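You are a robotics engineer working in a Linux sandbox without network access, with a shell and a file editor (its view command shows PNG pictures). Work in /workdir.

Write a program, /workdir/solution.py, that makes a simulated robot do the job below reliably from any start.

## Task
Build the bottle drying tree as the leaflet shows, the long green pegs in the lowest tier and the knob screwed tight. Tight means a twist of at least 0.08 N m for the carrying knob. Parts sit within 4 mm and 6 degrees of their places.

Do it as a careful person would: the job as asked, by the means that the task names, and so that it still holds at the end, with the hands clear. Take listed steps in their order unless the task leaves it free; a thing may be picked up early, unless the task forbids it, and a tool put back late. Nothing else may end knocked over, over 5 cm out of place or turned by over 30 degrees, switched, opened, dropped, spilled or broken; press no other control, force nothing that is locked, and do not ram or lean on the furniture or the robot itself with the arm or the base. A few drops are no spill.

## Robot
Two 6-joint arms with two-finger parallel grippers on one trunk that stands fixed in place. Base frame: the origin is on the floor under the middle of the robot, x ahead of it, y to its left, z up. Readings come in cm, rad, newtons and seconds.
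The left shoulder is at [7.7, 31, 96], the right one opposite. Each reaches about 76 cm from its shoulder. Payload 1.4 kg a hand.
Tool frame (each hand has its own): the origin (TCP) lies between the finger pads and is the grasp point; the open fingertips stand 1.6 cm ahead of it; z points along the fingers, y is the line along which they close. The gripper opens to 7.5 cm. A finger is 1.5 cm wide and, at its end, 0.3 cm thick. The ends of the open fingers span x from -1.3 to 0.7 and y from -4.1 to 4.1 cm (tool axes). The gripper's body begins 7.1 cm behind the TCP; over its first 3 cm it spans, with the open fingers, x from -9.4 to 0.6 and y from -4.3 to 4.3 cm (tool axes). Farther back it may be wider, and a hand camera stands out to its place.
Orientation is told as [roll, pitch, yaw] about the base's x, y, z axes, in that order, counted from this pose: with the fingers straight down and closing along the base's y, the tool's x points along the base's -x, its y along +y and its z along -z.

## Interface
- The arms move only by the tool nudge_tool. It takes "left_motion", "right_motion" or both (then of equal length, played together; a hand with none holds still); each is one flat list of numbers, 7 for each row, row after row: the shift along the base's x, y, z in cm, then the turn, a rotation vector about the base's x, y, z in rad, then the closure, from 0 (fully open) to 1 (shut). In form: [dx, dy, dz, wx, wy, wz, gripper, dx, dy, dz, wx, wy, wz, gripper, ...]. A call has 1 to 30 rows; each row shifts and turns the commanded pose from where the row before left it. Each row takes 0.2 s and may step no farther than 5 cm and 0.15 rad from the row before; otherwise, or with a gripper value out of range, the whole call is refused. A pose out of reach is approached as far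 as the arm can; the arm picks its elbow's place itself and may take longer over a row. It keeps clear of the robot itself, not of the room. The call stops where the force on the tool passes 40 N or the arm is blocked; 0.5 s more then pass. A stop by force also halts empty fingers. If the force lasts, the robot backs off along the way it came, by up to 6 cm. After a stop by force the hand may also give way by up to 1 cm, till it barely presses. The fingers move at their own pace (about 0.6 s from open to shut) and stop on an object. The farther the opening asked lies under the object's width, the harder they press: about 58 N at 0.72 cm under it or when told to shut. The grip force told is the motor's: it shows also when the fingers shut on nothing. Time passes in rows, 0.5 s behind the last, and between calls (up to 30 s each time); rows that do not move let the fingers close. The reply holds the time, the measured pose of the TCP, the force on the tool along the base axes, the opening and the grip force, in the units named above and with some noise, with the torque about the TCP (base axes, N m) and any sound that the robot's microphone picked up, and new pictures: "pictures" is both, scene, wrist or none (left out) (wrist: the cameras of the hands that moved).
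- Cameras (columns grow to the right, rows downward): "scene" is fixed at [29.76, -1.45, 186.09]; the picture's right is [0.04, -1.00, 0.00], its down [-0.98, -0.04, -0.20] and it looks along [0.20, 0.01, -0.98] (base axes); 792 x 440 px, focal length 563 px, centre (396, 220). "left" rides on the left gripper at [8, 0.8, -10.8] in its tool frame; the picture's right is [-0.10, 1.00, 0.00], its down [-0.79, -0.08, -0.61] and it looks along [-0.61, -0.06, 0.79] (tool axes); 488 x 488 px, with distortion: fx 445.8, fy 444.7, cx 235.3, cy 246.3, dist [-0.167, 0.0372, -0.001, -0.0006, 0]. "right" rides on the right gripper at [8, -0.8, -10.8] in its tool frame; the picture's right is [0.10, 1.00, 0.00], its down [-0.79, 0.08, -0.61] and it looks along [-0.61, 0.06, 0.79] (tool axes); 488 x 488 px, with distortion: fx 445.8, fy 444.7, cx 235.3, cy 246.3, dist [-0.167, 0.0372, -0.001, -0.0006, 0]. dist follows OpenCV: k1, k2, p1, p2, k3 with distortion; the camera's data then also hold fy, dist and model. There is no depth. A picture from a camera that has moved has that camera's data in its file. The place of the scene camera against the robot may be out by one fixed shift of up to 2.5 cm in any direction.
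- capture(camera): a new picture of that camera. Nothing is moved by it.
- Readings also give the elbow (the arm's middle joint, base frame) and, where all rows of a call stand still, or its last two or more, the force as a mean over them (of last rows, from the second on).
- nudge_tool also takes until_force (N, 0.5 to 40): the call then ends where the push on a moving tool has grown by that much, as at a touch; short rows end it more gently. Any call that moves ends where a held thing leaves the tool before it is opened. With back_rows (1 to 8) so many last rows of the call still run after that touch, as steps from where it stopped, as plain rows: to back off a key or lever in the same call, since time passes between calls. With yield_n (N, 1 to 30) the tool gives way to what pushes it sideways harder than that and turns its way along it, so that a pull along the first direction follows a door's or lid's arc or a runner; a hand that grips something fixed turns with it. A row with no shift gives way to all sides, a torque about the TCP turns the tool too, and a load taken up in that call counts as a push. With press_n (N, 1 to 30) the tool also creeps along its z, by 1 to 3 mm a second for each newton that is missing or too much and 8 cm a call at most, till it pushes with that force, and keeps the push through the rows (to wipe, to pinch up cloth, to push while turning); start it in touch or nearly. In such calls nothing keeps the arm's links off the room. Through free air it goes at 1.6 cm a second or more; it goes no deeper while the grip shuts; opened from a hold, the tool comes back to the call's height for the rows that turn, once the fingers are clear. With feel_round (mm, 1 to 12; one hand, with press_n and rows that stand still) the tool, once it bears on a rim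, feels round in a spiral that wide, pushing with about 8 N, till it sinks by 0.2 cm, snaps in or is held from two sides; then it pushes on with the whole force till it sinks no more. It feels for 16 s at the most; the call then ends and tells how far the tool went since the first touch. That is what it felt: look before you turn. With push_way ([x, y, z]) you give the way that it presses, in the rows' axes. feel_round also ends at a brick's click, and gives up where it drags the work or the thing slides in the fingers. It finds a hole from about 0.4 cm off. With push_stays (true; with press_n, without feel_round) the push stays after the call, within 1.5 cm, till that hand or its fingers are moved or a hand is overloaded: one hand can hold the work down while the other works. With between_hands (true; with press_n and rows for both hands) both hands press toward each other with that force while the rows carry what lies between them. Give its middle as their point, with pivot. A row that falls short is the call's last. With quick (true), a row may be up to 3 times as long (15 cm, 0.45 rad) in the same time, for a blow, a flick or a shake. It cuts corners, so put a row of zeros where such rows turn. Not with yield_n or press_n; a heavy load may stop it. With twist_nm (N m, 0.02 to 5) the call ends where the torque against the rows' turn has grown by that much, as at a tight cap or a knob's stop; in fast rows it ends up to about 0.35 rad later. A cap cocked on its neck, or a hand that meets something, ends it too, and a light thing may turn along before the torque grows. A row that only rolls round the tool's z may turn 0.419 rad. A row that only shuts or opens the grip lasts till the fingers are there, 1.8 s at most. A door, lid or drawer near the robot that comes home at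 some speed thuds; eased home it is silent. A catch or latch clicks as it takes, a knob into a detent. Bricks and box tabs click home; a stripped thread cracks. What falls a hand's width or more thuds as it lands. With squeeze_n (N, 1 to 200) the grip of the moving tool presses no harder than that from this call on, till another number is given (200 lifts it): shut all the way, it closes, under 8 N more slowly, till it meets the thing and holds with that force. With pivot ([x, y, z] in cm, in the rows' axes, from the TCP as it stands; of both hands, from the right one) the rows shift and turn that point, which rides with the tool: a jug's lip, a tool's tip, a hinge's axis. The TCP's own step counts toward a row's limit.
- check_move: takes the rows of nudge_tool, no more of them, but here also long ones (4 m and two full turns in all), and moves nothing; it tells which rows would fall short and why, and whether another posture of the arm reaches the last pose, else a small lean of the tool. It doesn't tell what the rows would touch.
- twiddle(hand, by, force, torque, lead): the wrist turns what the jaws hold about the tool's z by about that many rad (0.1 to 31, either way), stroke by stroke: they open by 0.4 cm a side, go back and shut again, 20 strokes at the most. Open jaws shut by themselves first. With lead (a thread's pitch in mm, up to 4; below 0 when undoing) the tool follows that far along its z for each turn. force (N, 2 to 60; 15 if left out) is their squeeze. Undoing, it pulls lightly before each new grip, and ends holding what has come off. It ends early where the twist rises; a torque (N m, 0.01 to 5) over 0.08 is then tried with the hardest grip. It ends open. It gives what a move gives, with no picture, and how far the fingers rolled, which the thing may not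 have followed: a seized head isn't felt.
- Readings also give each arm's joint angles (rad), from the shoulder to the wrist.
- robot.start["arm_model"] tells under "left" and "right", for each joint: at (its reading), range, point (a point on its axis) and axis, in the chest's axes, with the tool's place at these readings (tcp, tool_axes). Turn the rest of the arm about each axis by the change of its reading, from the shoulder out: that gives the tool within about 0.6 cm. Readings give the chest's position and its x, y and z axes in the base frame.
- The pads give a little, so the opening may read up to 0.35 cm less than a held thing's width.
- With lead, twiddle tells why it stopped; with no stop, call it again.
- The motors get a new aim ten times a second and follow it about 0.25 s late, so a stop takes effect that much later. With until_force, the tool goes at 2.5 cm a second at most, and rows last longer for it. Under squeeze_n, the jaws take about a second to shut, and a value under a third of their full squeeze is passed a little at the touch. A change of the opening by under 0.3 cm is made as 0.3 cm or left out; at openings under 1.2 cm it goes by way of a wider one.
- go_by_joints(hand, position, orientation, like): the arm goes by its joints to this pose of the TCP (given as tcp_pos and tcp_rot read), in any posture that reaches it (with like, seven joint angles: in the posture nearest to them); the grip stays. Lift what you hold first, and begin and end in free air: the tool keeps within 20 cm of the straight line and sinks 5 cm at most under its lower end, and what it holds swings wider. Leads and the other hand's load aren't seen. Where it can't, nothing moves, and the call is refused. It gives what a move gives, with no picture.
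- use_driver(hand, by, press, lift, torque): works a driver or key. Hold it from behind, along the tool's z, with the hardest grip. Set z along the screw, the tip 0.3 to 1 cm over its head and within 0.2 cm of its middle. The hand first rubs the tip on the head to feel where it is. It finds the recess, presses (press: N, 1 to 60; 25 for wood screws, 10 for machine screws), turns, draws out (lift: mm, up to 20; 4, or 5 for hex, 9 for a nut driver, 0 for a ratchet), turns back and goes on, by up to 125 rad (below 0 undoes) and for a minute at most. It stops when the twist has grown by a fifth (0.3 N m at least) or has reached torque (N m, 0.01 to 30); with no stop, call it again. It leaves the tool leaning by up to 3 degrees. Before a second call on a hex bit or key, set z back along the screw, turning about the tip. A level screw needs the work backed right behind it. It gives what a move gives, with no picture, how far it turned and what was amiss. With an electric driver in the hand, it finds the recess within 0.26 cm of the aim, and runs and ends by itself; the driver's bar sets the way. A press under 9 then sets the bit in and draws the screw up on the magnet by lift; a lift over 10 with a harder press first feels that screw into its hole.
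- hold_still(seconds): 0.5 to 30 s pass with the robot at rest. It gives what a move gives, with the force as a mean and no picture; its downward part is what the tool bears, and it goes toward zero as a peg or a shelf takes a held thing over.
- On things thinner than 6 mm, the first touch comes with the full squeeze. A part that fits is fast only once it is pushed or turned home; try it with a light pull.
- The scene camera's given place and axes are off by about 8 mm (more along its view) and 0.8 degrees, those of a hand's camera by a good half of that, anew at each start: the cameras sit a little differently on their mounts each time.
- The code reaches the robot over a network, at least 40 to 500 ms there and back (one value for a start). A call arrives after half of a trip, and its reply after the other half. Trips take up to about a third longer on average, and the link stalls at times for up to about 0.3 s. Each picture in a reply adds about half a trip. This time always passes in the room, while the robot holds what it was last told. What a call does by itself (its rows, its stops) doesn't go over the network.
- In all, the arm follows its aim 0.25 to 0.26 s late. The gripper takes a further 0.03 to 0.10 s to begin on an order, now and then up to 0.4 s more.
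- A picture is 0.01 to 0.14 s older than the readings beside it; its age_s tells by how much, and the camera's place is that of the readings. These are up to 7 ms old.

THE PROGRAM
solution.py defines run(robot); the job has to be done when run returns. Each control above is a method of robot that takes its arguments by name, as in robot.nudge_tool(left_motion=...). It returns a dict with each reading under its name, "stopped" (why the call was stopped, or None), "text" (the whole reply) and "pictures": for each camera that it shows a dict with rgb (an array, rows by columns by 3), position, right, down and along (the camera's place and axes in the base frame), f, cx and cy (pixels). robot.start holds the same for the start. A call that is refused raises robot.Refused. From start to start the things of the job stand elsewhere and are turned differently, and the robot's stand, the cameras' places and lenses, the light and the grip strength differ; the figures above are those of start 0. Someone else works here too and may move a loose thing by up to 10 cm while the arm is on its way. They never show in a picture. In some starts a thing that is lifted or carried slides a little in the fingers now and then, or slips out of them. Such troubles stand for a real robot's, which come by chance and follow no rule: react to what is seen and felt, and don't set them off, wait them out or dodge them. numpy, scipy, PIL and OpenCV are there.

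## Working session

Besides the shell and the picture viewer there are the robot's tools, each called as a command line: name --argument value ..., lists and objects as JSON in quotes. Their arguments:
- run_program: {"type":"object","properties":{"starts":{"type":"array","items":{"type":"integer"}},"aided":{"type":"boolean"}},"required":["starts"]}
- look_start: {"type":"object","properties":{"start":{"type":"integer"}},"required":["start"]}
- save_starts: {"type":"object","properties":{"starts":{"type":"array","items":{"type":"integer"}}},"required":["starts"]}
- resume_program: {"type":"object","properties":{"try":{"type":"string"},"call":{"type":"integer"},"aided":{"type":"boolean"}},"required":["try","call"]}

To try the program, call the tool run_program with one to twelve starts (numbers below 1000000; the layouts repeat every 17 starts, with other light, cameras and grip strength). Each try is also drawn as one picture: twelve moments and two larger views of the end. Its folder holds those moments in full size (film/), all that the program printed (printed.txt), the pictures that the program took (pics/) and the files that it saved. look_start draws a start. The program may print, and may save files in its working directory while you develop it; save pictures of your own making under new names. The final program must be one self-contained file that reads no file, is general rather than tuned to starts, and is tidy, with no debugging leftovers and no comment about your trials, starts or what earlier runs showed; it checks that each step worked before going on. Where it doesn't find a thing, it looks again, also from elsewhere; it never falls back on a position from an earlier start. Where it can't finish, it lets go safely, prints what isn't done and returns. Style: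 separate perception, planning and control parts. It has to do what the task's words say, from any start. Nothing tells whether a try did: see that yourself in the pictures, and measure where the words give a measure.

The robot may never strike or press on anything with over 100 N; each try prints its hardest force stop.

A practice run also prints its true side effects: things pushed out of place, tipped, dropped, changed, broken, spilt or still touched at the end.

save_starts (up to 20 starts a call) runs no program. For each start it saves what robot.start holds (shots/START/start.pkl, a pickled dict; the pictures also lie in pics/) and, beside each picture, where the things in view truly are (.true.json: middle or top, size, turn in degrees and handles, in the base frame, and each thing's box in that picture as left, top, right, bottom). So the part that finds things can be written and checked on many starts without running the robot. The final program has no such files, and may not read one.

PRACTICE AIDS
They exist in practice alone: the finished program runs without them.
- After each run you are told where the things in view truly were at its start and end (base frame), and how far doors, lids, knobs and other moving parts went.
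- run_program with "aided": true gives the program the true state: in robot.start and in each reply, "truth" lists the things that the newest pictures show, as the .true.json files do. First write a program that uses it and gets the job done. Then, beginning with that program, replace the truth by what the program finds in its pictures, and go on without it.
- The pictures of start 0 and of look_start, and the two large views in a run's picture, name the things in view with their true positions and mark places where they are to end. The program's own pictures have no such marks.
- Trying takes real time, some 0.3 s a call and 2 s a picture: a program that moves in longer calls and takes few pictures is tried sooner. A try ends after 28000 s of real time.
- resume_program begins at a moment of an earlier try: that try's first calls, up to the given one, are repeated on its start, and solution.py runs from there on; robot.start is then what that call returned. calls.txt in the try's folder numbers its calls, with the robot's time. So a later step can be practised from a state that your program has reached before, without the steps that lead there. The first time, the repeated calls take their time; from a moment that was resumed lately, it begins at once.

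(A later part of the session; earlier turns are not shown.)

```bash
cd /workdir && cat src/g_planning.py src/g_planning2.py
```

```text
# =============================================================================
# Planning 1: clearance, routes and viewpoints
# =============================================================================

PARKED = np.array([-0.7, 0.0, 1.5, 1.3, QUARTER, 0.0])
LADEN = np.array([-0.4, 0.3, 1.2, 1.3, QUARTER, 0.0])
ROUTE_MARGIN, ARMS_APART = 2.5, 3.0
JOINT_REACH = np.array([60.0, 65.0, 45.0, 28.0, 20.0, 15.0])


def balls_of(solids):
    """Balls that stand in for a part's solids."""
    rows = []
    for frame, half in zip(solids.frames, solids.halves):
        end = frame[:3, 2] * max(half[2] - 0.6 * half[0], 0.0)
        rows.append(ball_row(frame[:3, 3] - end, frame[:3, 3] + end, half[0], int(2 * half[2] / max(half[0], 1.0)) + 1))
    return np.vstack(rows)


class Room:
    """The free room of one arm, with the fingers open so far and with what they hold."""

    def __init__(self, world, arm, opening, without=(), loaded=True):
        self.arm, load = arm, world.held_by(arm)
        other = next(each for each in world.arms.values() if each is not arm)
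        self.obstacles = world.solids([load, *without]) + world.furniture() + other.solids().grown(ARMS_APART)
        finger = FINGER_BALLS + [0.0, opening / 2, 0.0, 0.0]
        self.balls = dict(LINK_BALLS)
        self.balls[5] = np.vstack([finger, finger * [1, -1, 1, 1], PALM_BALLS,
                                   [*carry(arm.camera.local, -1.4 * EZ), 1.8]])
        if load is not None and loaded:
            self.balls[5] = np.r_[self.balls[5], balls_of(load.shape.solids.moved(load.local))]
        self.radii = np.concatenate([balls[:, 3] for balls in self.balls.values()])

    def slack(self, postures):
        """How far the postures stay from the ends of the joints' ranges and from a straight elbow or wrist."""
        chain, offset = self.arm.chain, self.arm.errors[Arm.OFFSET]
        low = np.maximum(chain.low + np.maximum(offset, 0) + 0.05, [-1.3, -0.9, 0.52, -9.0, 0.3, -9.0])
        high = np.minimum(chain.high + np.minimum(offset, 0) - 0.05, [1.6, 9.0, 2.75, 9.0, np.pi - 0.3, 9.0])
        return np.minimum(postures - low, high - postures).min(-1)

    def clearance(self, postures):
        links = self.arm.base() @ np.array(self.arm.chain.links(postures))
        centres = np.concatenate([self.balls[k][:, :3] @ links[k, :, :3, :3].swapaxes(1, 2) + links[k, :, None, :3, 3]
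                                  for k in self.balls], 1)
        hand = len(self.balls[5])
        upper = (centres[:, -hand:] - links[1, :, None, :3, 3]) @ links[1, :, :3, :3]
        upper[..., 2] -= np.clip(upper[..., 2], -8.0, UPPER_ARM)
        own = np.linalg.norm(upper, axis=2) - self.radii[-hand:] - 5.0
        return np.minimum(self.obstacles.clearance(centres, self.radii).min(1), own.min(1))

    def costs(self, tools, least):
        """For runs of tool poses (n x k x 4 x 4): how awkward each run is; infinite where it can't be made."""
        postures = self.arm.solve(tools)
        slack = self.slack(postures).min(1)
        costs = np.full(len(tools), np.inf)
        fine = np.flatnonzero(slack > 0)
        if len(fine):
            gaps = self.clearance(postures[fine].reshape(-1, 6)).reshape(len(fine), -1).min(1)
            last = postures[fine, -1]
            ease = 0.5 * (last[:, 4] - QUARTER) ** 2 + 0.15 * last[:, 5] ** 2 + 1.5 * np.exp(-slack[fine] / 0.12)
            ease += 4.0 * np.maximum(last[:, 0] - 0.85, 0)
            costs[fine] = np.where(gaps > least, ease + 2.0 * np.exp(-np.maximum(gaps - least, 0) / 0.6), np.inf)
        return costs

    def route(self, goal):
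        """Postures that lead from where the arm is to the goal, straight in the joints from each to the next."""
        ends = np.array([self.arm.posture(), goal])
        end_gaps = self.clearance(ends)

        def free(a, b):
            between = np.linspace(a, b, int(np.abs(b - a) @ JOINT_REACH / 1.5) + 2)
            away = np.linalg.norm((between[:, None] - ends) * JOINT_REACH, axis=2)
            needed = np.minimum((end_gaps - 0.3 + 0.15 * away).min(1), ROUTE_MARGIN)
            return (self.clearance(between) > needed).all()

        if free(*ends):
            return [goal]
        random, tools = np.random.default_rng(1), self.arm.tool(ends)
        lifted = self.arm.solve(np.array([shift(EZ * up) @ tool @ shift(-EZ * back) for tool in tools
                                          for up in (0.0, 4.0, 9.0, 16.0, 26.0) for back in (0.0, 4.0, 9.0, 16.0) if up + back]))
        for count, width in ((120, 1.0), (400, 1.7)):
            drawn = np.linspace(*ends, count) + width * (random.normal(size=(count, 6)) * [0.25, 0.3, 0.3, 0.3, 0.3, 0.4]
                                                         - [0.0, 0.2, 0.0, 0.0, 0.0, 0.0])
            nodes = np.r_[lifted, drawn, [PARKED]]
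            nodes = nodes[self.slack(nodes) > 0]
            path = shortest_way(np.r_[ends, nodes[self.clearance(nodes) > min(ROUTE_MARGIN, end_gaps.min() + 0.5)]], free)
            if path is not None:
                return list(path)
        return None


def shortest_way(nodes, free):
    """The postures after the first on the shortest way to the second; legs are checked only when they are needed."""
    lengths = np.linalg.norm((nodes[:, None] - nodes) * JOINT_REACH, axis=2)
    lengths, checked = 8.0 + lengths + lengths ** 2 / 200, set()
    for _ in range(len(nodes) * 3):
        before = dijkstra(lengths, indices=1, return_predecessors=True)[1]
        path = [0]
        while path[-1] > 1 or len(path) == 1:
            path.append(before[path[-1]])
        if path[-1] != 1:
            break
        for a, b in zip(path, path[1:]):
            if (a, b) not in checked and not free(nodes[a], nodes[b]):
                lengths[a, b] = lengths[b, a] = np.inf
                break
            checked.add((a, b))
        else:
            return nodes[path[1:]]
    return None


def viewpoints(world, arm, target, distances, elevations, rolls=(0.0, -0.5, 0.5, -1.0, 1.0)):
    """Postures from which the hand's camera has the target clear of the fingers, their costs and the eye's places."""
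    mount = arm.camera.local
    ray = mount[:3, :3] @ unit([0.0, -0.27, 1.0])
    azimuth, elevation, roll, distance = (grid.ravel() for grid in np.meshgrid(
        np.arange(24) * np.pi / 12, np.radians(elevations), rolls, distances))
    sights = turns(2, azimuth) @ turns(1, elevation - QUARTER)
    eyes = target + sights[:, :, 2] * distance[:, None]
    rotations = sights @ turns(2, roll) @ FINGERS_DOWN @ aligning(ray, EZ)
    tools = poses(rotations, eyes - rotations @ mount[:3, 3])
    costs = Room(world, arm, arm.opening).costs(tools[:, None], ROUTE_MARGIN + 0.5)
    fine = np.isfinite(costs)
    return arm.solve(tools[fine]), costs[fine], eyes[fine]


def watching_post(world, arm, target, marks, other_eye=None):
    """A posture from which the hand's camera sees the marks well, across the other eye's line of sight."""
    postures, costs, eyes = viewpoints(world, arm, target, (23.0, 28.0, 34.0), (10, 20, 30, 40, 50, 65), (0.0, -0.6, 0.6, -1.2, 1.2))
    if not len(postures):
        return None
    blockers = sum((each.solids() for each in world.arms.values() if each is not arm), world.solids())
    sights = unit(eyes - target)
    _, firsts, index = np.unique(np.round(sights, 3), axis=0, return_index=True, return_inverse=True)
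    hidden = np.array([blockers.hide(marks + 1.2 * sights[k], eyes[k]).mean() for k in firsts])[index.ravel()]
    costs = costs + 4 * hidden + 0.06 * np.linalg.norm(eyes - target, axis=1) + 0.1 * np.abs(postures - arm.posture()).sum(1)
    if other_eye is not None:
        costs += 1.5 * (sights @ unit(other_eye - target)) ** 2
    return postures[costs.argmin()]


# =============================================================================
# Planning 2: grasps, and what to do next
# =============================================================================

TURN_COUNT, STAND_OFF, HOVER, LIFT, FINGERTIP, EASY = 36, 8.0, 3.0, 4.0, 0.9, 1.3
WORKPLACE, LONGEST_STROKE = np.array([49.0, 0.0]), np.radians(75)


class Grips:
    """The ways to grip a round stretch of a part: tool poses (slant x turn) in the part's frame, and their costs."""

    def __init__(self, handle, width, opening, slants, best_slant, fingertip_slants=()):
        self.handle, self.width, self.opening = handle, width, opening
        backs = np.r_[np.zeros(len(slants)), np.full(len(fingertip_slants), FINGERTIP)]
        slants = np.radians([*slants, *fingertip_slants])
        rows = poses(turns(1, -slants) @ FINGERS_DOWN, np.zeros(3)) @ poses(np.eye(3), -backs[:, None] * EZ)
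        self.tools = handle @ spins(2 * np.pi, TURN_COUNT) @ rows[:, None]
        self.costs = (2.0 * (slants - np.radians(best_slant)) ** 2 + 1.5 * backs)[:, None]


Grasp = collections.namedtuple("Grasp", "cost arm part grips tool")
Fitting = collections.namedtuple("Fitting", "grips symmetry depth started")

COLUMN_GRIPS = Grips(shift(EZ * 6.4), 2 * COLUMN_RADIUS, 6.0, range(15, 76, 5), 30, range(55, 77, 3))
TURNING_GRIPS = Grips(shift(EZ * 6.5), 2 * COLUMN_RADIUS, 5.4, range(15, 76, 5), 30)
SOCKET_GRIPS = [Grips(mouth @ shift(-EZ * 0.6), 2 * SOCKET_OUTER, 3.6, range(-40, 71, 10), 0) for mouth in MOUTHS]
KNOB_GRIPS = Grips(shift(EZ * 2.5), 2 * KNOB_RADIUS, 6.3, range(15, 66, 5), 35, range(48, 63, 2))
SCREWING_GRIPS = Grips(shift(EZ * 2.5), 2 * KNOB_RADIUS, 5.9, range(30, 76, 5), 50)
FITTINGS = {"tier": Fitting(COLUMN_GRIPS, 4, PLUG_HEIGHT, 0.25), "top tier": Fitting(COLUMN_GRIPS, 4, PLUG_HEIGHT, 0.25),
            "knob": Fitting(KNOB_GRIPS, TURN_COUNT, STUD_HEIGHT, 0.17)}
FITTINGS.update({kind: Fitting(Grips(shift(EZ * (length - 2.0)), 2 * PEG_RADIUS, 2.8, range(-5, 41, 5), 8),
                               TURN_COUNT, SOCKET_DEPTH, 0.25) for kind, length in PEG_LENGTHS.items()})


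def runs_to(tools, lift):
    """For each tool pose: the way back along its fingers, the way along the lift, and itself."""
    tools = tools.reshape(-1, 4, 4)
    return np.stack([tools @ shift(-EZ * STAND_OFF * share) for share in (1.0, 0.5)]
                    + [shift(lift * share) @ tools for share in (1.0, 0.5) if np.any(lift)] + [tools], 1)


def arc(pivot, tools, angle, shares, drift):
    """Where tool poses get to (n x shares x 4 x 4) as they turn about the upright through the pivot, which drifts."""
    return np.stack([shift(pivot + share * drift) @ spin(EZ * angle * share) @ shift(-pivot) @ tools.reshape(-1, 4, 4)
                     for share in shares], 1)


def cheapest(options):
    return min((option for option in options if option and np.isfinite(option[0])), key=lambda option: option[0], default=None)


class Planner:
    """Chooses parts, grasps and places. After setbacks it chooses more loosely, so as not to try the same again."""

    def __init__(self, world):
        self.world, self.setbacks, self.random = world, 0, np.random.default_rng(2)

    # ----- the state of the tree -----

    def tiers(self):
        return [part for part in self.world.tree() if "tier" in part.kind]

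    def loose(self, kind):
        return [part for part in self.world.of_kind(kind) if part not in self.world.tree()]

    def free_seats(self, holder):
        taken = [part.seat[:3, 3] for part in self.world.seated_on(holder)]
        return [seat for seat in (RACK_SEATS if holder.kind == "rack" else PEG_SEATS)
                if all(np.linalg.norm(place - seat[:3, 3]) > 1.0 for place in taken)]

    def wanted(self):
        """What the leaflet asks for next: the kind of part, what it goes on, and its seats there. None at the end."""
        tiers = self.tiers()
        for level, tier in enumerate(tiers):
            if self.free_seats(tier):
                return "white" if level else "green", tier, self.free_seats(tier)
        if not tiers:
            return "tier", self.world.dish, [DISH_SEAT]
        if not any(part.kind == "knob" for part in self.world.seated_on(tiers[-1])):
            return ("tier", "top tier", "knob")[len(tiers) - 1], tiers[-1], [TIER_SEAT]
        return None

    # ----- grasps -----

    def _costs(self, arm, grips, frame, without, lift):
        """For each grasp, the cost of having it on a part at the frame, with the ways in and out."""
        costs = Room(self.world, arm, grips.opening, without, loaded=False).costs(runs_to(frame @ grips.tools, lift), 0.25)
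        return costs.reshape(grips.tools.shape[:2])

    def _grasp(self, arm, part, grips, costs):
        costs = costs + grips.costs + 0.3 * self.setbacks * self.random.random(costs.shape)
        return Grasp(costs.min(), arm, part, grips, grips.tools[np.unravel_index(costs.argmin(), costs.shape)])

    def picks(self, kind):
        """The loose parts of a kind that an arm can take: (arm, part, the costs of the grasps)."""
        table = [(arm, part, self._costs(arm, FITTINGS[kind].grips, part.pose(), [part], LIFT * EZ))
                 for arm in self.world.arms.values() for part in self.loose(kind)]
        return [each for each in table if np.isfinite(each[2]).any()]

    def transfer(self, kind, picks, base, seats):
        """The easiest way to get such a part into one of the seats: (cost, grasp, seat), or None."""
        grips, symmetry, depth, _ = FITTINGS[kind]
        options = []
        for arm in self.world.arms.values():
            own = [(part, costs) for taker, part, costs in picks if taker is arm]
            for seat in seats if own else ():
                frame = base.pose() @ seat
                at_seat = self._costs(arm, grips, frame, [], frame[:3, 2] * (depth + HOVER))
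                at_seat = np.min([np.roll(at_seat, roll, 1) for roll in range(0, TURN_COUNT, TURN_COUNT // symmetry)], 0)
                grasps = [self._grasp(arm, part, grips, at_pick + at_seat) for part, at_pick in own]
                options += [(grasp.cost - 0.05 * len(own), grasp, seat) for grasp in grasps]
        return cheapest(options)

    def seating(self, arm, part, base, seats):
        """Of the seats, and the turns in which the held part fits them, the easiest; None if none can be reached."""
        grips, symmetry, depth, _ = FITTINGS[part.kind]
        room, options = Room(self.world, arm, grips.opening, loaded=False), []
        for seat in seats:
            ways = seat @ spins(2 * np.pi, symmetry)
            costs = room.costs(runs_to(base.pose() @ ways @ inv(part.local), (base.pose() @ seat)[:3, 2] * (depth + HOVER)), 0.0)
            options.append((costs.min(), ways[costs.argmin()]))
        return cheapest(options) and cheapest(options)[1]

    # ----- bringing things within easy reach -----

    def _area(self):
        """The corners of the stretch of table that the kit stands on."""
        places = np.array([part.local[:2, 3] for part in self.world.on(self.world.table)])
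        return places.min(0), places.max(0)

    def spot(self, arm, part, held, grips):
        """A free place at which the arm can set a part upright and take it again: (cost, pose), or None."""
        world, (low, high), table = self.world, self._area(), self.world.table.pose()
        places = np.array([(x, y, 0.0) for x in np.arange(low[0], high[0] + 1, 2.5) for y in np.arange(low[1] - 6, high[1] + 7, 2.5)])
        gaps = world.solids([part]).clearance(carry(table, places) + 2 * EZ, np.array(part.shape.girth * 0.65), 6.0)
        away = np.linalg.norm((places - arm.chain.root)[:, :2], axis=1)
        costs = (0.1 * (away - 52.0)) ** 2 - 0.2 * gaps + 0.02 * np.linalg.norm((places - part.pose()[:3, 3])[:, :2], axis=1)
        fine = (gaps > 2.0) & (np.linalg.norm(places[:, :2] - WORKPLACE, axis=1) > DISH_RADIUS + 8.0)
        room, options = Room(world, arm, grips.opening, [part], loaded=False), []
        for index in sorted(np.flatnonzero(fine), key=costs.__getitem__)[:40]:
            frames = table @ shift(places[index]) @ spins(2 * np.pi, 24)
            awkward = room.costs(runs_to(frames @ inv(held), LIFT * EZ), 0.25)
            if np.isfinite(awkward.min()):
                again = self._grasp(arm, part, FITTINGS[part.kind].grips,
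                                    self._costs(arm, FITTINGS[part.kind].grips, frames[awkward.argmin()], [part], LIFT * EZ))
                options.append((costs[index] + 0.5 * awkward.min() + again.cost, frames[awkward.argmin()]))
                if len(options) > 5:
                    break
        return cheapest(options)

    def fetching(self, parts):
        """The grasp with which one of the parts is best taken to a handier place, or None."""
        grasps = [self._grasp(arm, part, grips, self._costs(arm, grips, part.pose(), [part], LIFT * EZ))
                  for part in parts for arm in self.world.arms.values()
                  for grips in [FITTINGS[part.kind].grips] + (SOCKET_GRIPS if "tier" in part.kind else [])]
        return next((grasp for grasp in sorted(grasps, key=lambda grasp: grasp.cost)
                     if np.isfinite(grasp.cost) and self.spot(grasp.arm, grasp.part, inv(grasp.tool), grasp.grips)), None)

    def way_home(self):
        """The free, straight shift that brings the tree nearest to where both arms work well."""
        dish = self.world.dish
        here = dish.pose()[:3, 3]
        others = self.world.solids([part for part in self.world.parts if part.rests_on(dish)])
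        goals = np.array([(*(WORKPLACE + [x, y]), here[2]) for x in np.arange(0.0, 16.0) for y in np.arange(-9.0, 10.0)] + [here])
        rim = DISH_RADIUS * spins(2 * np.pi, 48)[:, :3, 0] + DISH_RIM * EZ
        gaps = others.clearance(np.linspace(here, goals, 9)[:, :, None] + rim, np.zeros(1)).min(2)
        fine = (gaps >= min(gaps[0, 0], 2.5) - 0.1).all(0) & (goals[:, 0] > min(self._area()[0][0] + 2.0, here[0] - 0.1))
        costs = np.linalg.norm(goals[:, :2] - WORKPLACE, axis=1) + 0.3 * np.linalg.norm(goals - here, axis=1)
        return goals[np.where(fine, costs, np.inf).argmin()] - here

    def turn_for(self, kind, picks, base, seats, present):
        """The turn of the tree that makes the next transfer easiest; 0 if none is better than the present way."""
        dish, options = self.world.dish, [present and (present[0] - 1.0, 0.0), (1e3, 0.0)]
        for angle in np.radians([30, -30, 45, -45, 60, -60, 90, -90, 120, -120, 150, -150, 180]):
            with dish.supposed(dish.local @ spin(EZ * angle)):
                then = self.transfer(kind, picks, base, seats)
            options.append(then and (then[0] + 0.3 * abs(angle), angle))
            if abs(angle) > 0.7 and cheapest(options)[0] < 0.3 * abs(angle) + 0.5:
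                break
        return cheapest(options)[1]

    def turning(self, angle, drift):
        """The grasp on the uppermost tier that serves best to turn and shift the tree so, or None."""
        world, dish, tier, grips = self.world, self.world.dish, self.tiers()[-1], TURNING_GRIPS
        frame, tree, grasps = tier.pose(), [part for part in world.parts if part.rests_on(dish)], []
        for arm in world.arms.values():
            costs = self._costs(arm, grips, frame, [tier], np.zeros(3))
            with dish.supposed(shift(drift) @ dish.local @ spin(EZ * angle)):
                costs += self._costs(arm, grips, tier.pose(), [tier], np.zeros(3))
            fine = np.isfinite(costs)
            if fine.any():
                runs = arc(frame[:3, 3], frame @ grips.tools[fine], angle, np.linspace(0, 1, 13)[1:-1], drift)
                costs[fine] += Room(world, arm, grips.width, tree).costs(runs, 0.8)
            grasps.append(self._grasp(arm, tier, grips, costs))
        return cheapest(grasps)

    # ----- screwing -----

    def free_turn(self, arm, pivot, tool, without):
        """How far the tool can turn clockwise about the upright through the pivot."""
        angles = np.arange(1, 22) * np.radians(5)
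        room = Room(self.world, arm, SCREWING_GRIPS.opening, without, loaded=False)
        fine = room.costs(runs_to(arc(pivot, tool, -1.0, angles, np.zeros(3)), np.zeros(3)), 0.25) < 1.5 * EASY
        return np.r_[0.0, angles][np.cumprod(fine).sum()]

    def stroke(self, knob):
        """The grasp that has the knob in view and turns it well, however the pegs stand, and how far; or None."""
        world, grips, frame, options = self.world, SCREWING_GRIPS, knob.pose(), []
        marks, blockers = carry(frame, knob.shape.points[::7] + 0.2 * EZ), world.solids([knob])
        for arm in world.arms.values():
            costs = np.zeros(grips.tools.shape[:2])
            for angle in np.arange(4) * QUARTER / 4:
                with world.dish.supposed(world.dish.local @ spin(EZ * angle)):
                    costs = np.maximum(costs, self._costs(arm, grips, frame, [knob], np.zeros(3)))
            ring = np.array([np.roll(costs, steps, 1) for steps in range(int(LONGEST_STROKE * TURN_COUNT / (2 * np.pi)) + 2)])
            ring = np.where(np.cumprod(ring < 1.5 * EASY, 0), ring, 4.0)
            costs = np.where(ring[3] < 4.0, ring.mean(0), np.inf)
            fine = np.isfinite(costs)
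            costs[fine] += [3.0 * blockers.hide(marks, eye).mean() for eye in (frame @ grips.tools[fine] @ arm.camera.local)[:, :3, 3]]
            options.append(self._grasp(arm, knob, grips, costs))
        grasp = cheapest(options)
        return grasp and (grasp, min(self.free_turn(grasp.arm, frame[:3, 3], frame @ grasp.tool, [knob]) - 0.05, LONGEST_STROKE))
```

```bash
cd /workdir && cat src/h_control.py hooks.py x2.py x3.py build.py
```

```text
# =============================================================================
# Control 1: moving soft joints exactly, in spite of their friction
# =============================================================================

FULL_SQUEEZE = 200


class Trouble(Exception):
    """A step that did not work out."""


def eased(rows):
    """Shares of a way that takes about so many rows, gentle at both ends."""
    shares = np.linspace(0, 1, int(1.15 * rows) + 3)[1:]
    return 0.5 * shares + 0.25 * (1 - np.cos(np.pi * shares))


class Friction:
    """How far the aim of each joint has to lead the joint for it to move: a bias, and a band to either side."""

    def __init__(self, chain):
        self.chain = chain
        self.state = np.zeros((6, 2))
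        self.cov = np.tile(np.diag([0.005, 0.003]) ** 2, (6, 1, 1))

    def band(self, q):
        load = np.abs(self.chain.gravity(q))
        usual = np.array([5.0, 3.0, 3.0, 6.0, 10.0, 9.0]) + np.array([0.0, 1.1, 1.4, 4.0, 5.0, 0.0]) * load
        return np.maximum(usual * 1e-3 + self.state[:, 1], 0.001)

    def lead(self, q, ways):
        return self.state[:, 0] + ways * self.band(q)

    def learn(self, q, lead, ways, travel):
        """Takes in the leads at which the joints that were driven have come to rest."""
        self.cov += np.diag([0.003, 0.0015]) ** 2 * min(travel, 1.5)
        surprise = np.clip(lead - self.lead(q, ways), -0.012, 0.012)
        for k in np.flatnonzero(ways):
            row = np.array([1.0, ways[k]])
            gain = self.cov[k] @ row / (row @ self.cov[k] @ row + 0.003 ** 2)
            self.state[k] += gain * surprise[k]
            self.cov[k] -= np.outer(gain, row @ self.cov[k])


class Hand:
    """Drives one arm along true postures."""

    ROW_SHIFT, ROW_TURN, CALL_ROWS = 4.5, 0.14, 30
    ASTRAY = np.repeat([2.0, 0.07], 3)

    def __init__(self, rig, arm):
        self.rig, self.arm, self.side = rig, arm, arm.side
        self.aim = arm.chain.tool(arm.reading)
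        self.friction = Friction(arm.chain)
        self.closure, self.squeeze, self.grips, self.unsure = 0.0, FULL_SQUEEZE, None, False

    def lead(self):
        return self.arm.chain.solve(self.aim) - self.arm.reading

    def play(self, aims, **options):
        """Sends the aim through the given poses."""
        rows, here = [], self.aim
        for aim in aims:
            step = gap(aim, here)
            count = int(max(np.linalg.norm(step[:3]) / self.ROW_SHIFT, np.linalg.norm(step[3:]) / self.ROW_TURN)) + 1
            rows += [step / count] * count
            here = aim
        for first in range(0, len(rows), self.CALL_ROWS):
            batch = rows[first:first + self.CALL_ROWS]
            motion = [float(value) for row in batch for value in (*row, self.closure)]
            reply = self.rig.call("nudge_tool", **{self.side + "_motion": motion}, **options)
            if reply["stopped"] or "out of reach" in reply["text"]:
                self.aim, self.unsure = self.arm.chain.tool(self.arm.reading), not reply["stopped"]
                raise Trouble(f"the {self.side} arm didn't get there: {reply['stopped'] or 'out of reach'}")
            for row in batch:
                self.aim = stepped(self.aim, row)

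    def follow(self, postures, free=True):
        """Goes through postures that lie a row apart. `free` says that nothing is touched, so friction can be learnt."""
        arm = self.arm
        start, here, lead, drive = arm.reading, arm.posture(), self.lead(), arm.drive
        aims, runs = [], np.zeros(6)
        for posture in postures:
            ways = np.sign(posture - here) * (np.abs(posture - here) > 2e-5)
            turning = np.abs(np.where(ways != 0, self.friction.lead(here, ways), lead) - lead) > 0.008
            if turning.any() and np.abs(posture - here) @ JOINT_REACH < 3.0:
                aims.append(arm.reading_for(here, drive) + np.where(turning, self.friction.lead(here, 0.8 * ways), lead))
            runs = np.where(ways * runs < 0, 0.0, runs) + posture - here
            drive = np.where(ways != 0, ways, drive)
            lead = np.where(ways != 0, self.friction.lead(posture, ways), lead)
            aims.append(arm.reading_for(posture, drive) + lead)
            here = posture
        arm.drive = drive
        self.play(arm.chain.tool(np.array(aims + aims[-1:])))
        ways = np.sign(runs) * (np.abs(runs) > 0.015)
        usual = np.where(ways != 0, self.friction.lead(arm.reading, ways), self.lead())
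        _lead(self, ways, usual, free)
        if free and (self.unsure or np.linalg.norm(gap(self.aim, arm.chain.tool(arm.reading + usual)) / self.ASTRAY) > 1):
            self.aim, self.unsure = arm.chain.tool(arm.reading + usual), not ways.all()
        elif free:
            self.friction.learn(arm.reading, self.lead(), ways, np.linalg.norm(arm.reading - start))

    def travel(self, route, pace=4.0):
        """Goes straight in the joints from posture to posture."""
        postures, here = [], self.arm.posture()
        for there in route:
            shares = eased(np.linalg.norm((there - here) * JOINT_REACH) / pace)
            postures += [here + share * (there - here) for share in shares] + [there]
            here = there
        self.follow(postures[:-1])

    def glide(self, goal, pace=1.0, free=True):
        """Takes the tool straight to the goal."""
        start = self.arm.pose()
        step = gap(goal, start)
        shares = eased(max(np.linalg.norm(step[:3]), 15 * np.linalg.norm(step[3:])) / pace)
        self.follow(self.arm.solve(np.array([stepped(start, step * share) for share in shares])), free)

    def run_up(self, start, goal):
        """Comes to the goal from a start close by, with every joint under way, which repeats better than a small step."""
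        first, last = self.arm.solve(start), self.arm.solve(goal)
        more = np.sign(last - first) * np.maximum(self.friction.band(last) - np.abs(last - first), 0)
        left = np.array([1.0, 1.0, 1.0, 0.75, 0.52, 0.33, 0.18, 0.08, 0.02, 0.0])[:, None]
        self.follow(last + left * (first - last) - left ** 3 * more, free=False)

    def open_to(self, opening, squeeze=FULL_SQUEEZE):
        """Sets the fingers and returns the width at which they have come to rest."""
        self.closure = float(np.clip(1 - opening / FULL_OPENING, 0, 1))
        options = {"squeeze_n": squeeze} if opening == 0 and squeeze != self.squeeze else {}
        self.squeeze = options.get("squeeze_n", self.squeeze)
        self.play([self.aim] * 3, **options)
        return self.arm.opening

    def twist(self):
        """The torque about the upright that the tool bears, in N m."""
        return self.rig.reply[self.side + "_ft_torque"][2]


class Rig:
    """The robot's controls and cameras, with every reading passed on to the world."""

    def __init__(self, robot, world):
        self.robot, self.world, self.reply = robot, world, robot.start
        self.hands = {side: Hand(self, arm) for side, arm in world.arms.items()}

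    def call(self, control, **arguments):
        self.reply = getattr(self.robot, control)(**arguments)
        for arm in self.world.arms.values():
            arm.take(self.reply)
        return self.reply

    def sight(self, name):
        picture = self.robot.capture(camera=name)["pictures"][name]
        if name == "scene":
            return Sight(self.world, self.world.scene_camera, picture)
        self.world.arms[name].take_camera(picture)
        return Sight(self.world, self.world.arms[name].camera, picture)
# ---- development hooks (never part of the final program) ----
import pickle, json, os, time, sys
np.set_printoptions(precision=2, suppress=True, linewidth=170)
DEV = dict(calls=0, n=0, job=None, truth={}, verbose=1)
def _log(*a):
    if not a: return
    with open('log.txt', 'a') as f: print(*a, file=f)
class Counted:
    def __init__(s, robot): s.r = robot; s.start = robot.start
    def __getattr__(s, name):
        f = getattr(s.r, name)
        def g(**kw):
            DEV['calls'] += 1
            r = f(**kw)
            if r.get('truth'):
                DEV['truth'] = r['truth']
                if kw.get('camera') == 'scene':
                    with open('truth.txt', 'a') as f_: print(DEV['calls'], json.dumps(r['truth']), file=f_)
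            if r.get('stopped'): _log('STOPPED', DEV['calls'], name, r['stopped'])
            if name != 'capture':
                extra = [l for l in r['text'].split('\n') if l.split(':')[0].replace('left_','').replace('right_','') not in ('time_s','tcp_pos','tcp_rot','force','ft_torque','grip_width','grip_force','joint angles','elbow','chest position','chest axes','mean force') and 'joints allow' not in l]
                if extra: _log('TEXT', DEV['calls'], name, extra)
            return r
        return g
_play = Hand.play
def play(self, aims, **o):
    _play(self, aims, **o)
    if DEV['verbose'] > 1:
        r = self.rig.reply
        _log(f"   P{DEV['calls']} {self.side} q{self.arm.reading} lead{np.round(self.lead()*1e3)} bias{np.round(self.friction.state[:,0]*1e3)} F{r[self.side+'_force']} T{r[self.side+'_ft_torque']} w{self.arm.opening}")
Hand.play = play
def _lead(hand, ways, usual, free):
    g = gap(hand.aim, hand.arm.chain.tool(hand.arm.reading + usual))
    with open('leads.txt', 'a') as f: print(json.dumps([DEV['calls'], hand.side, bool(free), hand.arm.reading.tolist(), hand.lead().tolist(), ways.tolist(), usual.tolist(), g.tolist(), bool(hand.arm.world.held_by(hand.arm))]), file=f)
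    if free and np.linalg.norm(g / hand.ASTRAY) > 1: _log('ASTRAY', DEV['calls'], hand.side, g)
def _name(p): return f"{p.kind.replace(' ','_')}{p.world.kit.index(p)}"
_measure = Sight.measure
def measure(self, part, spread=None):
    before = inv(self.camera.pose()) @ part.pose()
    ok = _measure(self, part, spread); f = self.fits[part]
    if f.share > 0:
        g = gap(f.frame, before)
        _log(f"   c{DEV['calls']} {_name(part):12s} {'ok ' if ok else 'BAD'} sh{f.share:.2f} q{f.quality:.2f} t{f.tint:.2f} s{f.surprise:.1f} mm{np.round(g[:3]*10,1)} deg{np.round(np.degrees(g[3:]),1)}")
        if not hasattr(self, 'marks'):
            self.marks = []; self.name = f"ov/{DEV['calls']:03d}"; os.makedirs('ov', exist_ok=True)
            cv2.imwrite(self.name + '.jpg', self.view.rgb[:, :, ::-1], [cv2.IMWRITE_JPEG_QUALITY, 92])
        self.marks.append((_name(part), ok, f.outline.at(f.frame)[0] if len(f.outline.points) else np.zeros((0, 2))))
        pickle.dump(self.marks, open(self.name + '.pkl', 'wb'))
    return ok
Sight.measure = measure
_lose = Body.lose
def lose(self):
    _log('LOSE', DEV['calls'], _name(self), self.pose()[:3, 3]); _lose(self)
Body.lose = lose
_adopt = Sight.adopt
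def adopt(self, part, frame, turning):
    _log('ADOPT', DEV['calls'], _name(part), frame[:3, 3], round(np.degrees(heading(frame)))); _adopt(self, part, frame, turning)
Sight.adopt = adopt
def report(job):
    w = job.world
    for a in w.arms.values():
        sd = np.sqrt(np.diag(w.cov))[a.slot]
        _log(a.side, 'off', 1000 * a.errors[:6], 'sd', 1000 * sd[:6], '\n   lash', 1000 * a.errors[12:18], 'flex', 1000 * a.errors[18:21], 'base', a.errors[21:24], 'cam', gap(a.camera.local, a.mount) * [1, 1, 1, 1000, 1000, 1000])
    for p in w.parts:
        if p.kind not in ('green', 'white'): _log(_name(p), p.pose()[:3, 3], round(np.degrees(heading(p.pose())), 1))
    _log('table', w.table.local[2, 3])
def checkpoint(job, tag):
    robot, job.rig.robot = job.rig.robot, None
    reply, job.rig.reply = job.rig.reply, None
    class P(pickle.Pickler):
        def reducer_override(s, o):
            if isinstance(o, type) and globals().get(o.__name__) is o and o.__module__ == __name__: return eval, (f"__import__('builtins').CLASSES['{o.__name__}']",)
            return NotImplemented
    os.makedirs('ck', exist_ok=True)
    P(open(f"ck/{DEV['calls']}.pkl", 'wb')).dump(job); job.rig.robot, job.rig.reply = robot, reply
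    _log(f"== CHECKPOINT {DEV['calls']} {tag} t={reply['time_s'] if reply else 0} cpu={time.process_time():.0f}")
def restore(path, robot=None):
    import builtins
    builtins.CLASSES = globals()
    job = pickle.load(open(path, 'rb')); job.rig.robot = robot
    DEV['calls'] = int(os.path.basename(path)[:-4]); return job
def run(robot):
    job = Job(Counted(robot))
    job.build(); report(job); print('done', job.done)
def upgrade(job):
    job.doubted, job.done = set(), False
    for m in job.world.members:
        if isinstance(m, Body): m.seat = None
    for p in job.world.kit:
        if p.parent in job.world.kit:
            seats = RACK_SEATS if p.parent.kind == 'rack' else PEG_SEATS if p.kind in PEG_LENGTHS else [DISH_SEAT if p.parent.kind == 'dish' else TIER_SEAT]
            s = min(seats, key=lambda s: np.linalg.norm(s[:3, 3] - p.local[:3, 3]))
            p.seat = min(s @ spins(2 * np.pi, 36), key=lambda f: np.linalg.norm(gap(f, p.local)[3:]))
def run(robot):
    job = restore('/workdir/runs/015_start21/ck/558.pkl', Counted(robot))
    job.rig.reply = robot.start; upgrade(job)
    job.build(); report(job); print('done', job.done)
import glob,sys
def source(upto='z'):
    return ''.join(open(f).read() for f in sorted(glob.glob('/workdir/src/*.py')) if f.split('/')[-1][0]<=upto)
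if __name__=='__main__':
    s=source()
    if len(sys.argv)>1: s+='\n\n'+''.join(open('/workdir/'+f).read()+'\n' for f in sys.argv[1:])
    open('/workdir/solution.py','w').write(s); print(len(s.splitlines()),'lines')
```

```bash
cd /workdir && cat src/i_job.py
```

```text
# =============================================================================
# Control 2: looking, taking, seating and screwing
# =============================================================================

TIGHT_TWIST, THREAD_PITCH, KNOB_SQUEEZE = 0.08, 0.175, 20


class Skills:
    def __init__(self, robot):
        self.world = World(robot.start)
        self.rig, self.stock, self.plan = Rig(robot, self.world), Stock(self.world), Planner(self.world)
        self.hands, self.doubted = list(self.rig.hands.values()), set()

    # ----- moving and looking -----

    def hand_of(self, arm):
        return self.rig.hands[arm.side]

    def other(self, hand):
        return next(each for each in self.hands if each is not hand)

    def nearest_hand(self, place):
        return min(self.hands, key=lambda hand: np.linalg.norm(place - hand.arm.chain.root))

    def go(self, hand, posture):
        route = Room(self.world, hand.arm, hand.arm.opening).route(posture)
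        if route is None:
            raise Trouble(f"the {hand.side} arm has no free way")
        hand.travel(route)

    def park(self, *hands):
        """Takes hands out of the way; one that holds something stays over the table."""
        for hand in hands:
            posture = LADEN if self.world.held_by(hand.arm) else PARKED
            if np.abs(hand.arm.posture() - posture).max() > 0.15:
                self.go(hand, posture)

    def look(self, camera, parts=None):
        """Takes a picture and measures the given parts in it, or else all but the pegs; the big ones first."""
        sight = self.rig.sight(camera)
        if parts is None:
            parts = sorted((part for part in self.world.parts if part.shape.girth > 2), key=lambda part: -part.shape.girth)
        for part in parts:
            sight.measure(part)
        return sight

    def tour(self, hand, target, count, distances, elevations, visited):
        """Pictures of a place from postures that are easy, yet unlike those visited."""
        for _ in range(count):
            postures, costs, _ = viewpoints(self.world, hand.arm, target, distances, elevations)
            if not len(postures):
                return
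            if visited:
                costs = costs - 1.5 * np.linalg.norm(postures[:, None] - visited, axis=2).min(1)
            visited.append(postures[costs.argmin()])
            self.go(hand, visited[-1])
            yield self.look(hand.side)

    def post(self, helper, hand, frame):
        """Sets the helping hand's camera to watch the other hand's work along the frame's z."""
        marks = carry(frame, np.arange(5)[:, None] * EZ)
        posture = watching_post(self.world, helper.arm, marks.mean(0), marks, hand.arm.camera.pose()[:3, 3])
        if posture is not None:
            self.go(helper, posture)

    def watch(self, hands, part, base):
        """Measures a part and what it goes on. Tells whether each of the two was seen by one of the cameras."""
        sights = [self.look(hand.side, self.world.under(base) + [base, part]) for hand in hands]
        return [any(sight.fits[each].sound for sight in sights) for each in (part, base)]

    def jolt(self, part, across, yaw):
        """Allows for an unseen move of the thing on the table that a part belongs to."""
        (self.world.under(part) + [part])[0].loosen(spread_of(across, 0.0, 0.0, yaw))

    # ----- taking a part and putting it down -----

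    def reach_for(self, grasp):
        """Brings the open fingers round a part, after a look from close by."""
        hand, arm, part = self.hand_of(grasp.arm), grasp.arm, grasp.part
        hand.open_to(grasp.grips.opening)
        self.go(hand, arm.solve(part.pose() @ grasp.tool @ shift(-EZ * STAND_OFF)))
        if not self.look(hand.side, self.world.under(part) + [part]).fits[part].sound:
            self.doubted.add(part)
            raise Trouble(f"the {part.kind} is not seen where it was")
        goal, hand.grips = part.pose() @ grasp.tool, grasp.grips
        hand.glide(goal @ shift(-EZ * 2.5), 1.5)
        hand.glide(goal, 0.7)
        _log("REACH", _name(part), (inv(goal) @ arm.pose())[:3, 3] * 10)
        return hand

    def shut(self, hand, part, squeeze=FULL_SQUEEZE):
        width = hand.open_to(0.0, squeeze)
        if not -0.5 < width - hand.grips.width < 0.3:
            raise Trouble(f"the fingers shut to {width:.1f} cm on the {part.kind}")

    def withdraw(self, hand):
        """Opens the fingers and draws them back from what they were round."""
        hand.open_to(hand.grips.opening)
        hand.glide(hand.arm.pose() @ shift(-EZ * STAND_OFF), 1.5)
        hand.grips = None

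    def pick(self, grasp):
        hand, arm, part, handle = self.reach_for(grasp), grasp.arm, grasp.part, grasp.grips.handle
        self.shut(hand, part)
        self.jolt(part, 0.15, 0.02)
        grip = inv(arm.pose()) @ part.pose() @ handle
        grip[1, 3] = 0.0
        grip[:3, :3] = aligning(grip[:3, 2], unit(grip[:3, 2] * [1, 0, 1])) @ grip[:3, :3]
        part.attach(arm, grip @ inv(handle), 0.0)
        self.loosen_grip(hand, part)
        hand.glide(shift(EZ * LIFT) @ arm.pose(), 0.8, free=False)
        return hand

    def loosen_grip(self, hand, part, scale=1.0):
        """Allows for a slide of the held part between the pads."""
        spread, axis = np.diag(np.square([0.25, 0.08, 0.25, 0.015, 0.05, 0.015])), (part.local @ hand.grips.handle)[:3, 2]
        if FITTINGS[part.kind].symmetry == 4:
            spread[3:, 3:] += 0.04 ** 2 * np.outer(axis, axis)
        part.loosen(spread * scale ** 2, hand.grips.handle[:3, 3])

    def see_held(self, hand, part, base, watchers):
        """Measures how the part lies in the fingers, searching ever more widely, and where its base stands."""
        for scale in (1.0, 3.0, 6.0):
            self.loosen_grip(hand, part, scale)
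            part_seen, base_seen = self.watch(watchers, part, base)
            if part_seen:
                return base_seen
        raise Trouble(f"the {part.kind} is not seen in the hand")

    def set_down(self, hand, part):
        """Stands the held part on a free and handy place of the table."""
        world, arm = self.world, hand.arm
        spot = self.plan.spot(arm, part, part.local, hand.grips)
        if spot is None:
            raise Trouble(f"there is no place to put the {part.kind} down")
        place = inv(world.table.pose()) @ spot[1]
        self.go(hand, arm.solve(shift(EZ * HOVER) @ spot[1] @ inv(part.local)))
        self.loosen_grip(hand, part, 2.0)
        self.look(hand.side, [part])
        hand.glide(shift(-EZ * 0.3) @ spot[1] @ inv(part.local), 0.5, free=False)
        hand.open_to(hand.grips.opening)
        part.attach(world.table, place, spread_of(0.4, 0.01, 0.002, 0.1))
        self.withdraw(hand)
        if not self.look(hand.side, [part]).fits[part].sound:
            raise Trouble(f"the {part.kind} is not seen where it was put down")

    # ----- putting a part into its seat -----

    def enter(self, hand, part, base, seat):
        """Carries the held part over its seat and starts it in."""
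        arm, helper, fitting = hand.arm, self.other(hand), FITTINGS[part.kind]
        mouth, trim = seat @ shift(EZ * fitting.depth), np.zeros(3)

        def tool_at(height):
            return base.pose() @ mouth @ shift(trim + EZ * height) @ inv(part.local)

        def offset():
            return (inv(base.pose() @ mouth) @ part.pose())[:3, 3]

        self.go(hand, arm.solve(tool_at(HOVER)))
        self.post(helper, hand, base.pose() @ mouth)
        for attempt in range(5):
            if not self.see_held(hand, part, base, [helper, hand]):
                raise Trouble(f"the {base.kind} is not seen where it was")
            if Room(self.world, arm, arm.opening).slack(arm.solve(np.array([tool_at(1.8), tool_at(-fitting.depth)]))).min() < -0.03:
                raise Trouble(f"the {part.kind} has slid in the fingers")
            _log("seen", offset() * 10)
            hand.glide(tool_at(1.8), 0.7)
            for gain in (0.9, 0.5):
                hand.run_up(tool_at(1.8), tool_at(0.5))
                miss = offset() - EZ * 0.5
                trim -= gain * miss * [1, 1, 0.5]
                _log("rehearsed", miss * 10)
                if gain > 0.8:
                    self.watch([helper], part, base)
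            hand.run_up(tool_at(1.4), tool_at(-0.6))
            _log("ENTER", _name(part), attempt, offset() * 10)
            if offset()[2] < -fitting.started:
                return
            hand.glide(tool_at(1.8), 0.7, free=False)
            self.jolt(base, 0.2, 0.015)
        raise Trouble(f"the {part.kind} doesn't go in")

    def insert(self, hand, part, base, seat):
        """Puts the held part into its seat; the knob is only started on its thread."""
        arm, helper, fitting, is_knob = hand.arm, self.other(hand), FITTINGS[part.kind], part.kind == "knob"
        self.enter(hand, part, base, seat)
        for beyond in (0.2, 0.5):
            if is_knob:
                pivot = part.pose()[:3, 3]
                angle = self.plan.free_turn(arm, pivot, arm.pose(), [part])
                hand.glide(arc(pivot, arm.pose(), -angle, [1.0], -beyond * EZ)[0, 0], 1.2, free=False)
            else:
                hand.glide(base.pose() @ seat @ shift(-EZ * beyond) @ inv(part.local), 0.4, free=False)
            self.jolt(base, 0.3, 0.02)
            self.see_held(hand, part, base, [helper, hand] if is_knob else [helper])
            place = inv(base.pose() @ seat) @ part.pose()
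            height, aside = place[2, 3], np.hypot(*carry(place, EZ * fitting.depth)[:2])
            _log("BOTTOM", place[:3, 3] * 10, aside * 10)
            if is_knob or height < 0.25:
                break
        if aside > 0.8 or height > fitting.depth - fitting.started:
            hand.glide(shift((base.pose() @ seat)[:3, 2] * (fitting.depth + 2.0)) @ arm.pose(), 0.7, free=False)
            raise Trouble(f"the {part.kind} has missed its seat")
        hand.open_to(hand.grips.opening)
        part.settle(base, seat, spread_of(0.04, 0.15, 0.02, 0.03 if fitting.symmetry == 4 else 0.0), height * is_knob)
        self.doubted.add(part)
        self.withdraw(hand)
        self.jolt(base, 0.15, 0.01)
        if self.watch([helper, hand], part, base)[0]:
            self.doubted.remove(part)
        _log("SEATED", _name(part), part not in self.doubted, part.misfit() * [10, 10, 10, 57, 57, 57])
        self.park(helper, hand)

    # ----- moving the tree, and screwing -----

    def move_tree(self, angle, drift):
        """Turns and shifts the tree on the table by its uppermost tier, as far as one easy stroke goes."""
        world, dish = self.world, self.world.dish
        for angle, drift in [(share * np.clip(angle, -QUARTER, QUARTER), share * drift) for share in (1.0, 0.7, 0.5, 0.3)]:
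            grasp = self.plan.turning(angle, drift)
            if grasp and grasp.cost < 3 * EASY:
                break
        if grasp is None:
            raise Trouble("the tree can't be moved")
        _log("MOVE", np.degrees(angle), drift, grasp.arm.side, grasp.cost)
        hand, arm, tier = self.reach_for(grasp), grasp.arm, grasp.part
        self.shut(hand, tier)
        shares = eased(max(abs(angle) / 0.08, np.linalg.norm(drift) / 0.7))
        run = arc(dish.pose()[:3, 3], arm.pose(), angle, shares, drift)[0]
        hand.follow(arm.solve(run), free=False)
        dish.local = shift(drift) @ dish.local @ spin(EZ * angle)
        dish.loosen(spread_of(0.4 + 0.04 * np.linalg.norm(drift), 0.0, 0.0, 0.07))
        tier.loosen(spread_of(0.02, 0.1, 0.005, 0.04))
        self.withdraw(hand)
        self.look(hand.side, world.under(tier) + [tier])
        self.park(hand)

    def follow_tree(self, turned):
        """Measures the tree after a stroke on its knob, and tells how far it has turned along."""
        dish, before = self.world.dish, heading(self.world.dish.pose())
        for tier in self.plan.tiers():
            tier.settle(tier.parent, tier.seat, spread_of(0.03, 0.03, 0.008, 0.02))
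        self.jolt(dish, 0.4, 0.0)
        self.look("scene", [dish]).find_turn(-np.arange(0.0, turned + 0.1, 0.1))
        return wrap(before - heading(dish.pose()))

    def screw(self, knob):
        """Turns the knob down stroke by stroke, till it twists far harder than it has to or takes the tree along."""
        stroke = self.plan.stroke(knob)
        if stroke is None:
            raise Trouble("the knob can't be reached for turning")
        grasp, sweep = stroke
        _log("STROKE", grasp.arm.side, np.degrees(sweep), np.degrees(np.arccos(-grasp.tool[2, 2])), grasp.cost)
        first = pose(knob.pose()[:3, :3]) @ grasp.tool
        hand, idle, signs, blind = self.reach_for(grasp), [], 0, 0

        def tool_at(angle, sink=0.0):
            return shift(knob.pose()[:3, 3] - sink * EZ) @ spin(-EZ * angle) @ first

        for _ in range(int(2.0 * STUD_HEIGHT / THREAD_PITCH * 2 * np.pi / sweep)):
            high = knob.misfit()[2] > THREAD_PITCH
            self.shut(hand, knob, KNOB_SQUEEZE)
            hand.glide(tool_at(sweep, 0.2), 1.5, free=False)
            twist = hand.twist() - np.median(idle or [0.05])
            idle += [hand.twist()] if high else []
            hand.open_to(grasp.grips.opening)
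            followed = self.follow_tree(sweep)
            signs = signs + 1 if twist > 2 * TIGHT_TWIST or followed > 0.3 * sweep else 0
            _log("SCREW", round(knob.misfit()[2] * 10, 2), "twist", round(twist, 2), "followed", round(np.degrees(followed), 1), signs, blind)
            if signs == 2 or blind == 3:
                break
            hand.glide(tool_at(0.0), 1.8)
            knob.loosen(spread_of(0.02, 0.05, 0.005, 0.0))
            blind = 0 if self.look(hand.side, [knob.parent, knob]).fits[knob].sound else blind + 1
            if np.linalg.norm(gap(tool_at(0.0), hand.arm.pose())[:3]) > 0.3:
                hand.glide(tool_at(0.0))
        self.withdraw(hand)
        self.park(hand)
        if signs < 2:
            raise Trouble("the knob hasn't come tight")


# =============================================================================
# The job
# =============================================================================

MOST_STEPS, MOST_SETBACKS = 90, 6
SEARCH_PLACES = [(x, y, TABLE_HEIGHT) for y in (-15.0, -42.0, 15.0, 42.0) for x in (42.0, 66.0)]


class Job(Skills):
    def __init__(self, robot):
        super().__init__(robot)
        self.calibrated, self.homings, self.tight, self.done = False, 0, False, False

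    def take_stock(self):
        """Makes sure of where everything stands, looking again from elsewhere for what is missing."""
        world, stock = self.world, self.stock
        self.park(*self.hands)
        sight = self.rig.sight("scene")
        stock.check(sight)
        stock.gather(sight)
        if world.dish.placed and not self.calibrated:
            self.calibrate()
        self.inspect()
        if world.lost():
            self.search()
        for part in stock.unclear():
            hand = self.nearest_hand(part.pose()[:3, 3])
            for sight in self.tour(hand, carry(part.pose(), 4 * EZ), 2, (26.0, 30.0, 36.0), (35, 45, 55), []):
                stock.note(sight)
            self.park(hand)
        for part in stock.unclear():
            part.lose()
        if world.lost():
            raise Trouble("not found: " + ", ".join(part.kind for part in world.lost()))
        stock.conclude()

    def calibrate(self):
        """Learns how the arms and their cameras differ from their readings, in views of the kit from all round."""
        for hand in self.hands:
            visited, middle = [], carry(self.world.dish.pose(), 4 * EZ)
            tours = [(middle, 1, (40.0,), (50, 60)), (middle, 5, (30.0, 38.0, 46.0), (35, 50, 65, 80))]
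            tours += [(carry(part.pose(), 4 * EZ), 1 if part.kind == "knob" else 2, (26.0, 30.0), (35, 45, 55))
                      for part in self.world.of_kind("rack", "bare tier", "knob") if self.nearest_hand(part.pose()[:3, 3]) is hand]
            for tour in tours:
                for sight in self.tour(hand, *tour, visited):
                    self.stock.note(sight)
            self.park(hand)
        self.calibrated = True

    def inspect(self):
        """Looks from several sides at the parts that are in doubt, and gives up those that are not there."""
        unseen, misses = [part for part in self.world.parts if part in self.doubted], collections.Counter()
        for hand in self.hands:
            target = unseen and np.mean([carry(part.pose(), 3 * EZ) for part in unseen], 0).tolist()
            for sight in self.tour(hand, np.array(target), 3, (30.0, 36.0, 42.0), (20, 35, 50), []) if unseen else ():
                for part in [part for part in unseen if part not in sight.fits]:
                    sight.measure(part)
                misses.update(part for part in unseen if sight.misses(part))
                unseen = [part for part in unseen if not sight.fits[part].sound]
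                if not unseen:
                    break
            self.park(hand)
        _log(*["INSPECTED", len(self.doubted), [(_name(part), misses[part]) for part in unseen]] * bool(self.doubted))
        self.doubted.clear()
        for part in unseen:
            if misses[part] > 1:
                part.lose()

    def search(self):
        """Looks over the table with the hands' cameras."""
        for place in np.array(SEARCH_PLACES):
            hand = self.nearest_hand(place)
            self.park(self.other(hand))
            for sight in self.tour(hand, place, 1 if self.world.lost() else 0, (40.0, 48.0), (45, 55, 65), []):
                self.stock.gather(sight)
        self.park(*self.hands)

    def bring(self, kind, base, seats):
        """Takes the next part, or first turns the tree or fetches the part where that makes it easier."""
        plan, is_peg = self.plan, kind in PEG_LENGTHS
        picks = plan.picks(kind)
        transfer = plan.transfer(kind, picks, base, seats)
        _log("BRING", kind, transfer and (round(transfer[0], 2), _name(transfer[1].part), transfer[1].arm.side, round(np.degrees(np.arccos(-transfer[1].tool[2, 2])))))
        if is_peg and (transfer is None or transfer[0] > EASY):
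            angle = plan.turn_for(kind, picks, base, seats, transfer)
            if angle:
                return self.move_tree(angle, np.clip(plan.way_home(), -2.0, 2.0))
        if transfer:
            return self.place(self.pick(transfer[1]), base, seats)
        grasp = None if is_peg else plan.fetching(plan.loose(kind))
        if grasp is None:
            raise Trouble(f"no {kind} can be brought to the tree")
        _log("FETCH", _name(grasp.part), grasp.arm.side, grasp.cost, grasp.grips.width)
        self.set_down(self.pick(grasp), grasp.part)

    def place(self, hand, base, seats):
        """Seats what the hand holds, or puts it by if that can't be done from this grip."""
        part = self.world.held_by(hand.arm)
        seat = self.plan.seating(hand.arm, part, base, seats)
        if seat is not None and hand.grips is FITTINGS[part.kind].grips and self.plan.setbacks % 3 < 2:
            self.insert(hand, part, base, seat)
        else:
            self.put_by(hand, part)

    def put_by(self, hand, part):
        if part.kind not in PEG_LENGTHS:
            return self.set_down(hand, part)
        for rack in sorted(self.world.of_kind("rack"), key=lambda rack: np.linalg.norm(rack.pose()[:3, 3] - hand.arm.chain.root)):
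            seat = self.plan.seating(hand.arm, part, rack, self.plan.free_seats(rack))
            if seat is not None:
                return self.insert(hand, part, rack, seat)
        raise Trouble(f"there is no place to put the {part.kind} peg by")

    def step(self):
        """Does the next thing that the leaflet asks for."""
        self.take_stock()
        wanted, tiers = self.plan.wanted(), self.plan.tiers()
        holder = next((hand for hand in self.hands if self.world.held_by(hand.arm)), None)
        if holder and wanted and self.world.held_by(holder.arm).kind == wanted[0]:
            self.place(holder, *wanted[1:])
        elif holder:
            self.put_by(holder, self.world.held_by(holder.arm))
        elif tiers and self.homings < 3 and np.linalg.norm(self.plan.way_home()) > 3.5:
            self.homings += 1
            self.move_tree(0.0, self.plan.way_home())
        elif wanted:
            self.bring(*wanted)
        elif not self.tight:
            self.screw(self.world.of_kind("knob")[0])
            self.tight, self.doubted = True, set(self.world.tree())
            for part in self.world.tree()[1:]:
                part.settle(part.parent, part.seat, spread_of(0.05, 0.15, 0.015, 0.02 * ("tier" in part.kind)))
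        else:
            self.done = True
            for part in self.world.tree()[1:]:
                _log("FINAL", _name(part), part.misfit() * [10, 10, 10, 57, 57, 57])

    def recover(self):
        """After trouble: notes what has left the fingers, and frees a hand that is round something."""
        for hand in self.hands:
            part = self.world.held_by(hand.arm)
            if part and hand.open_to(0.0) < 0.5 * hand.grips.width:
                part.lose()
                hand.grips = None
            elif part is None and hand.grips:
                self.withdraw(hand)

    def build(self):
        troubled = False
        for _ in range(MOST_STEPS):
            try:
                if troubled:
                    self.recover()
                self.step()
                troubled, self.plan.setbacks = False, 0
                checkpoint(self, "step")
            except Trouble as trouble:
                print("Setback:", trouble)
                _log("TROUBLE", DEV["calls"], trouble)
                troubled, self.plan.setbacks = True, self.plan.setbacks + 1
                checkpoint(self, "trouble")
            if self.done or self.plan.setbacks > MOST_SETBACKS:
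                break
```

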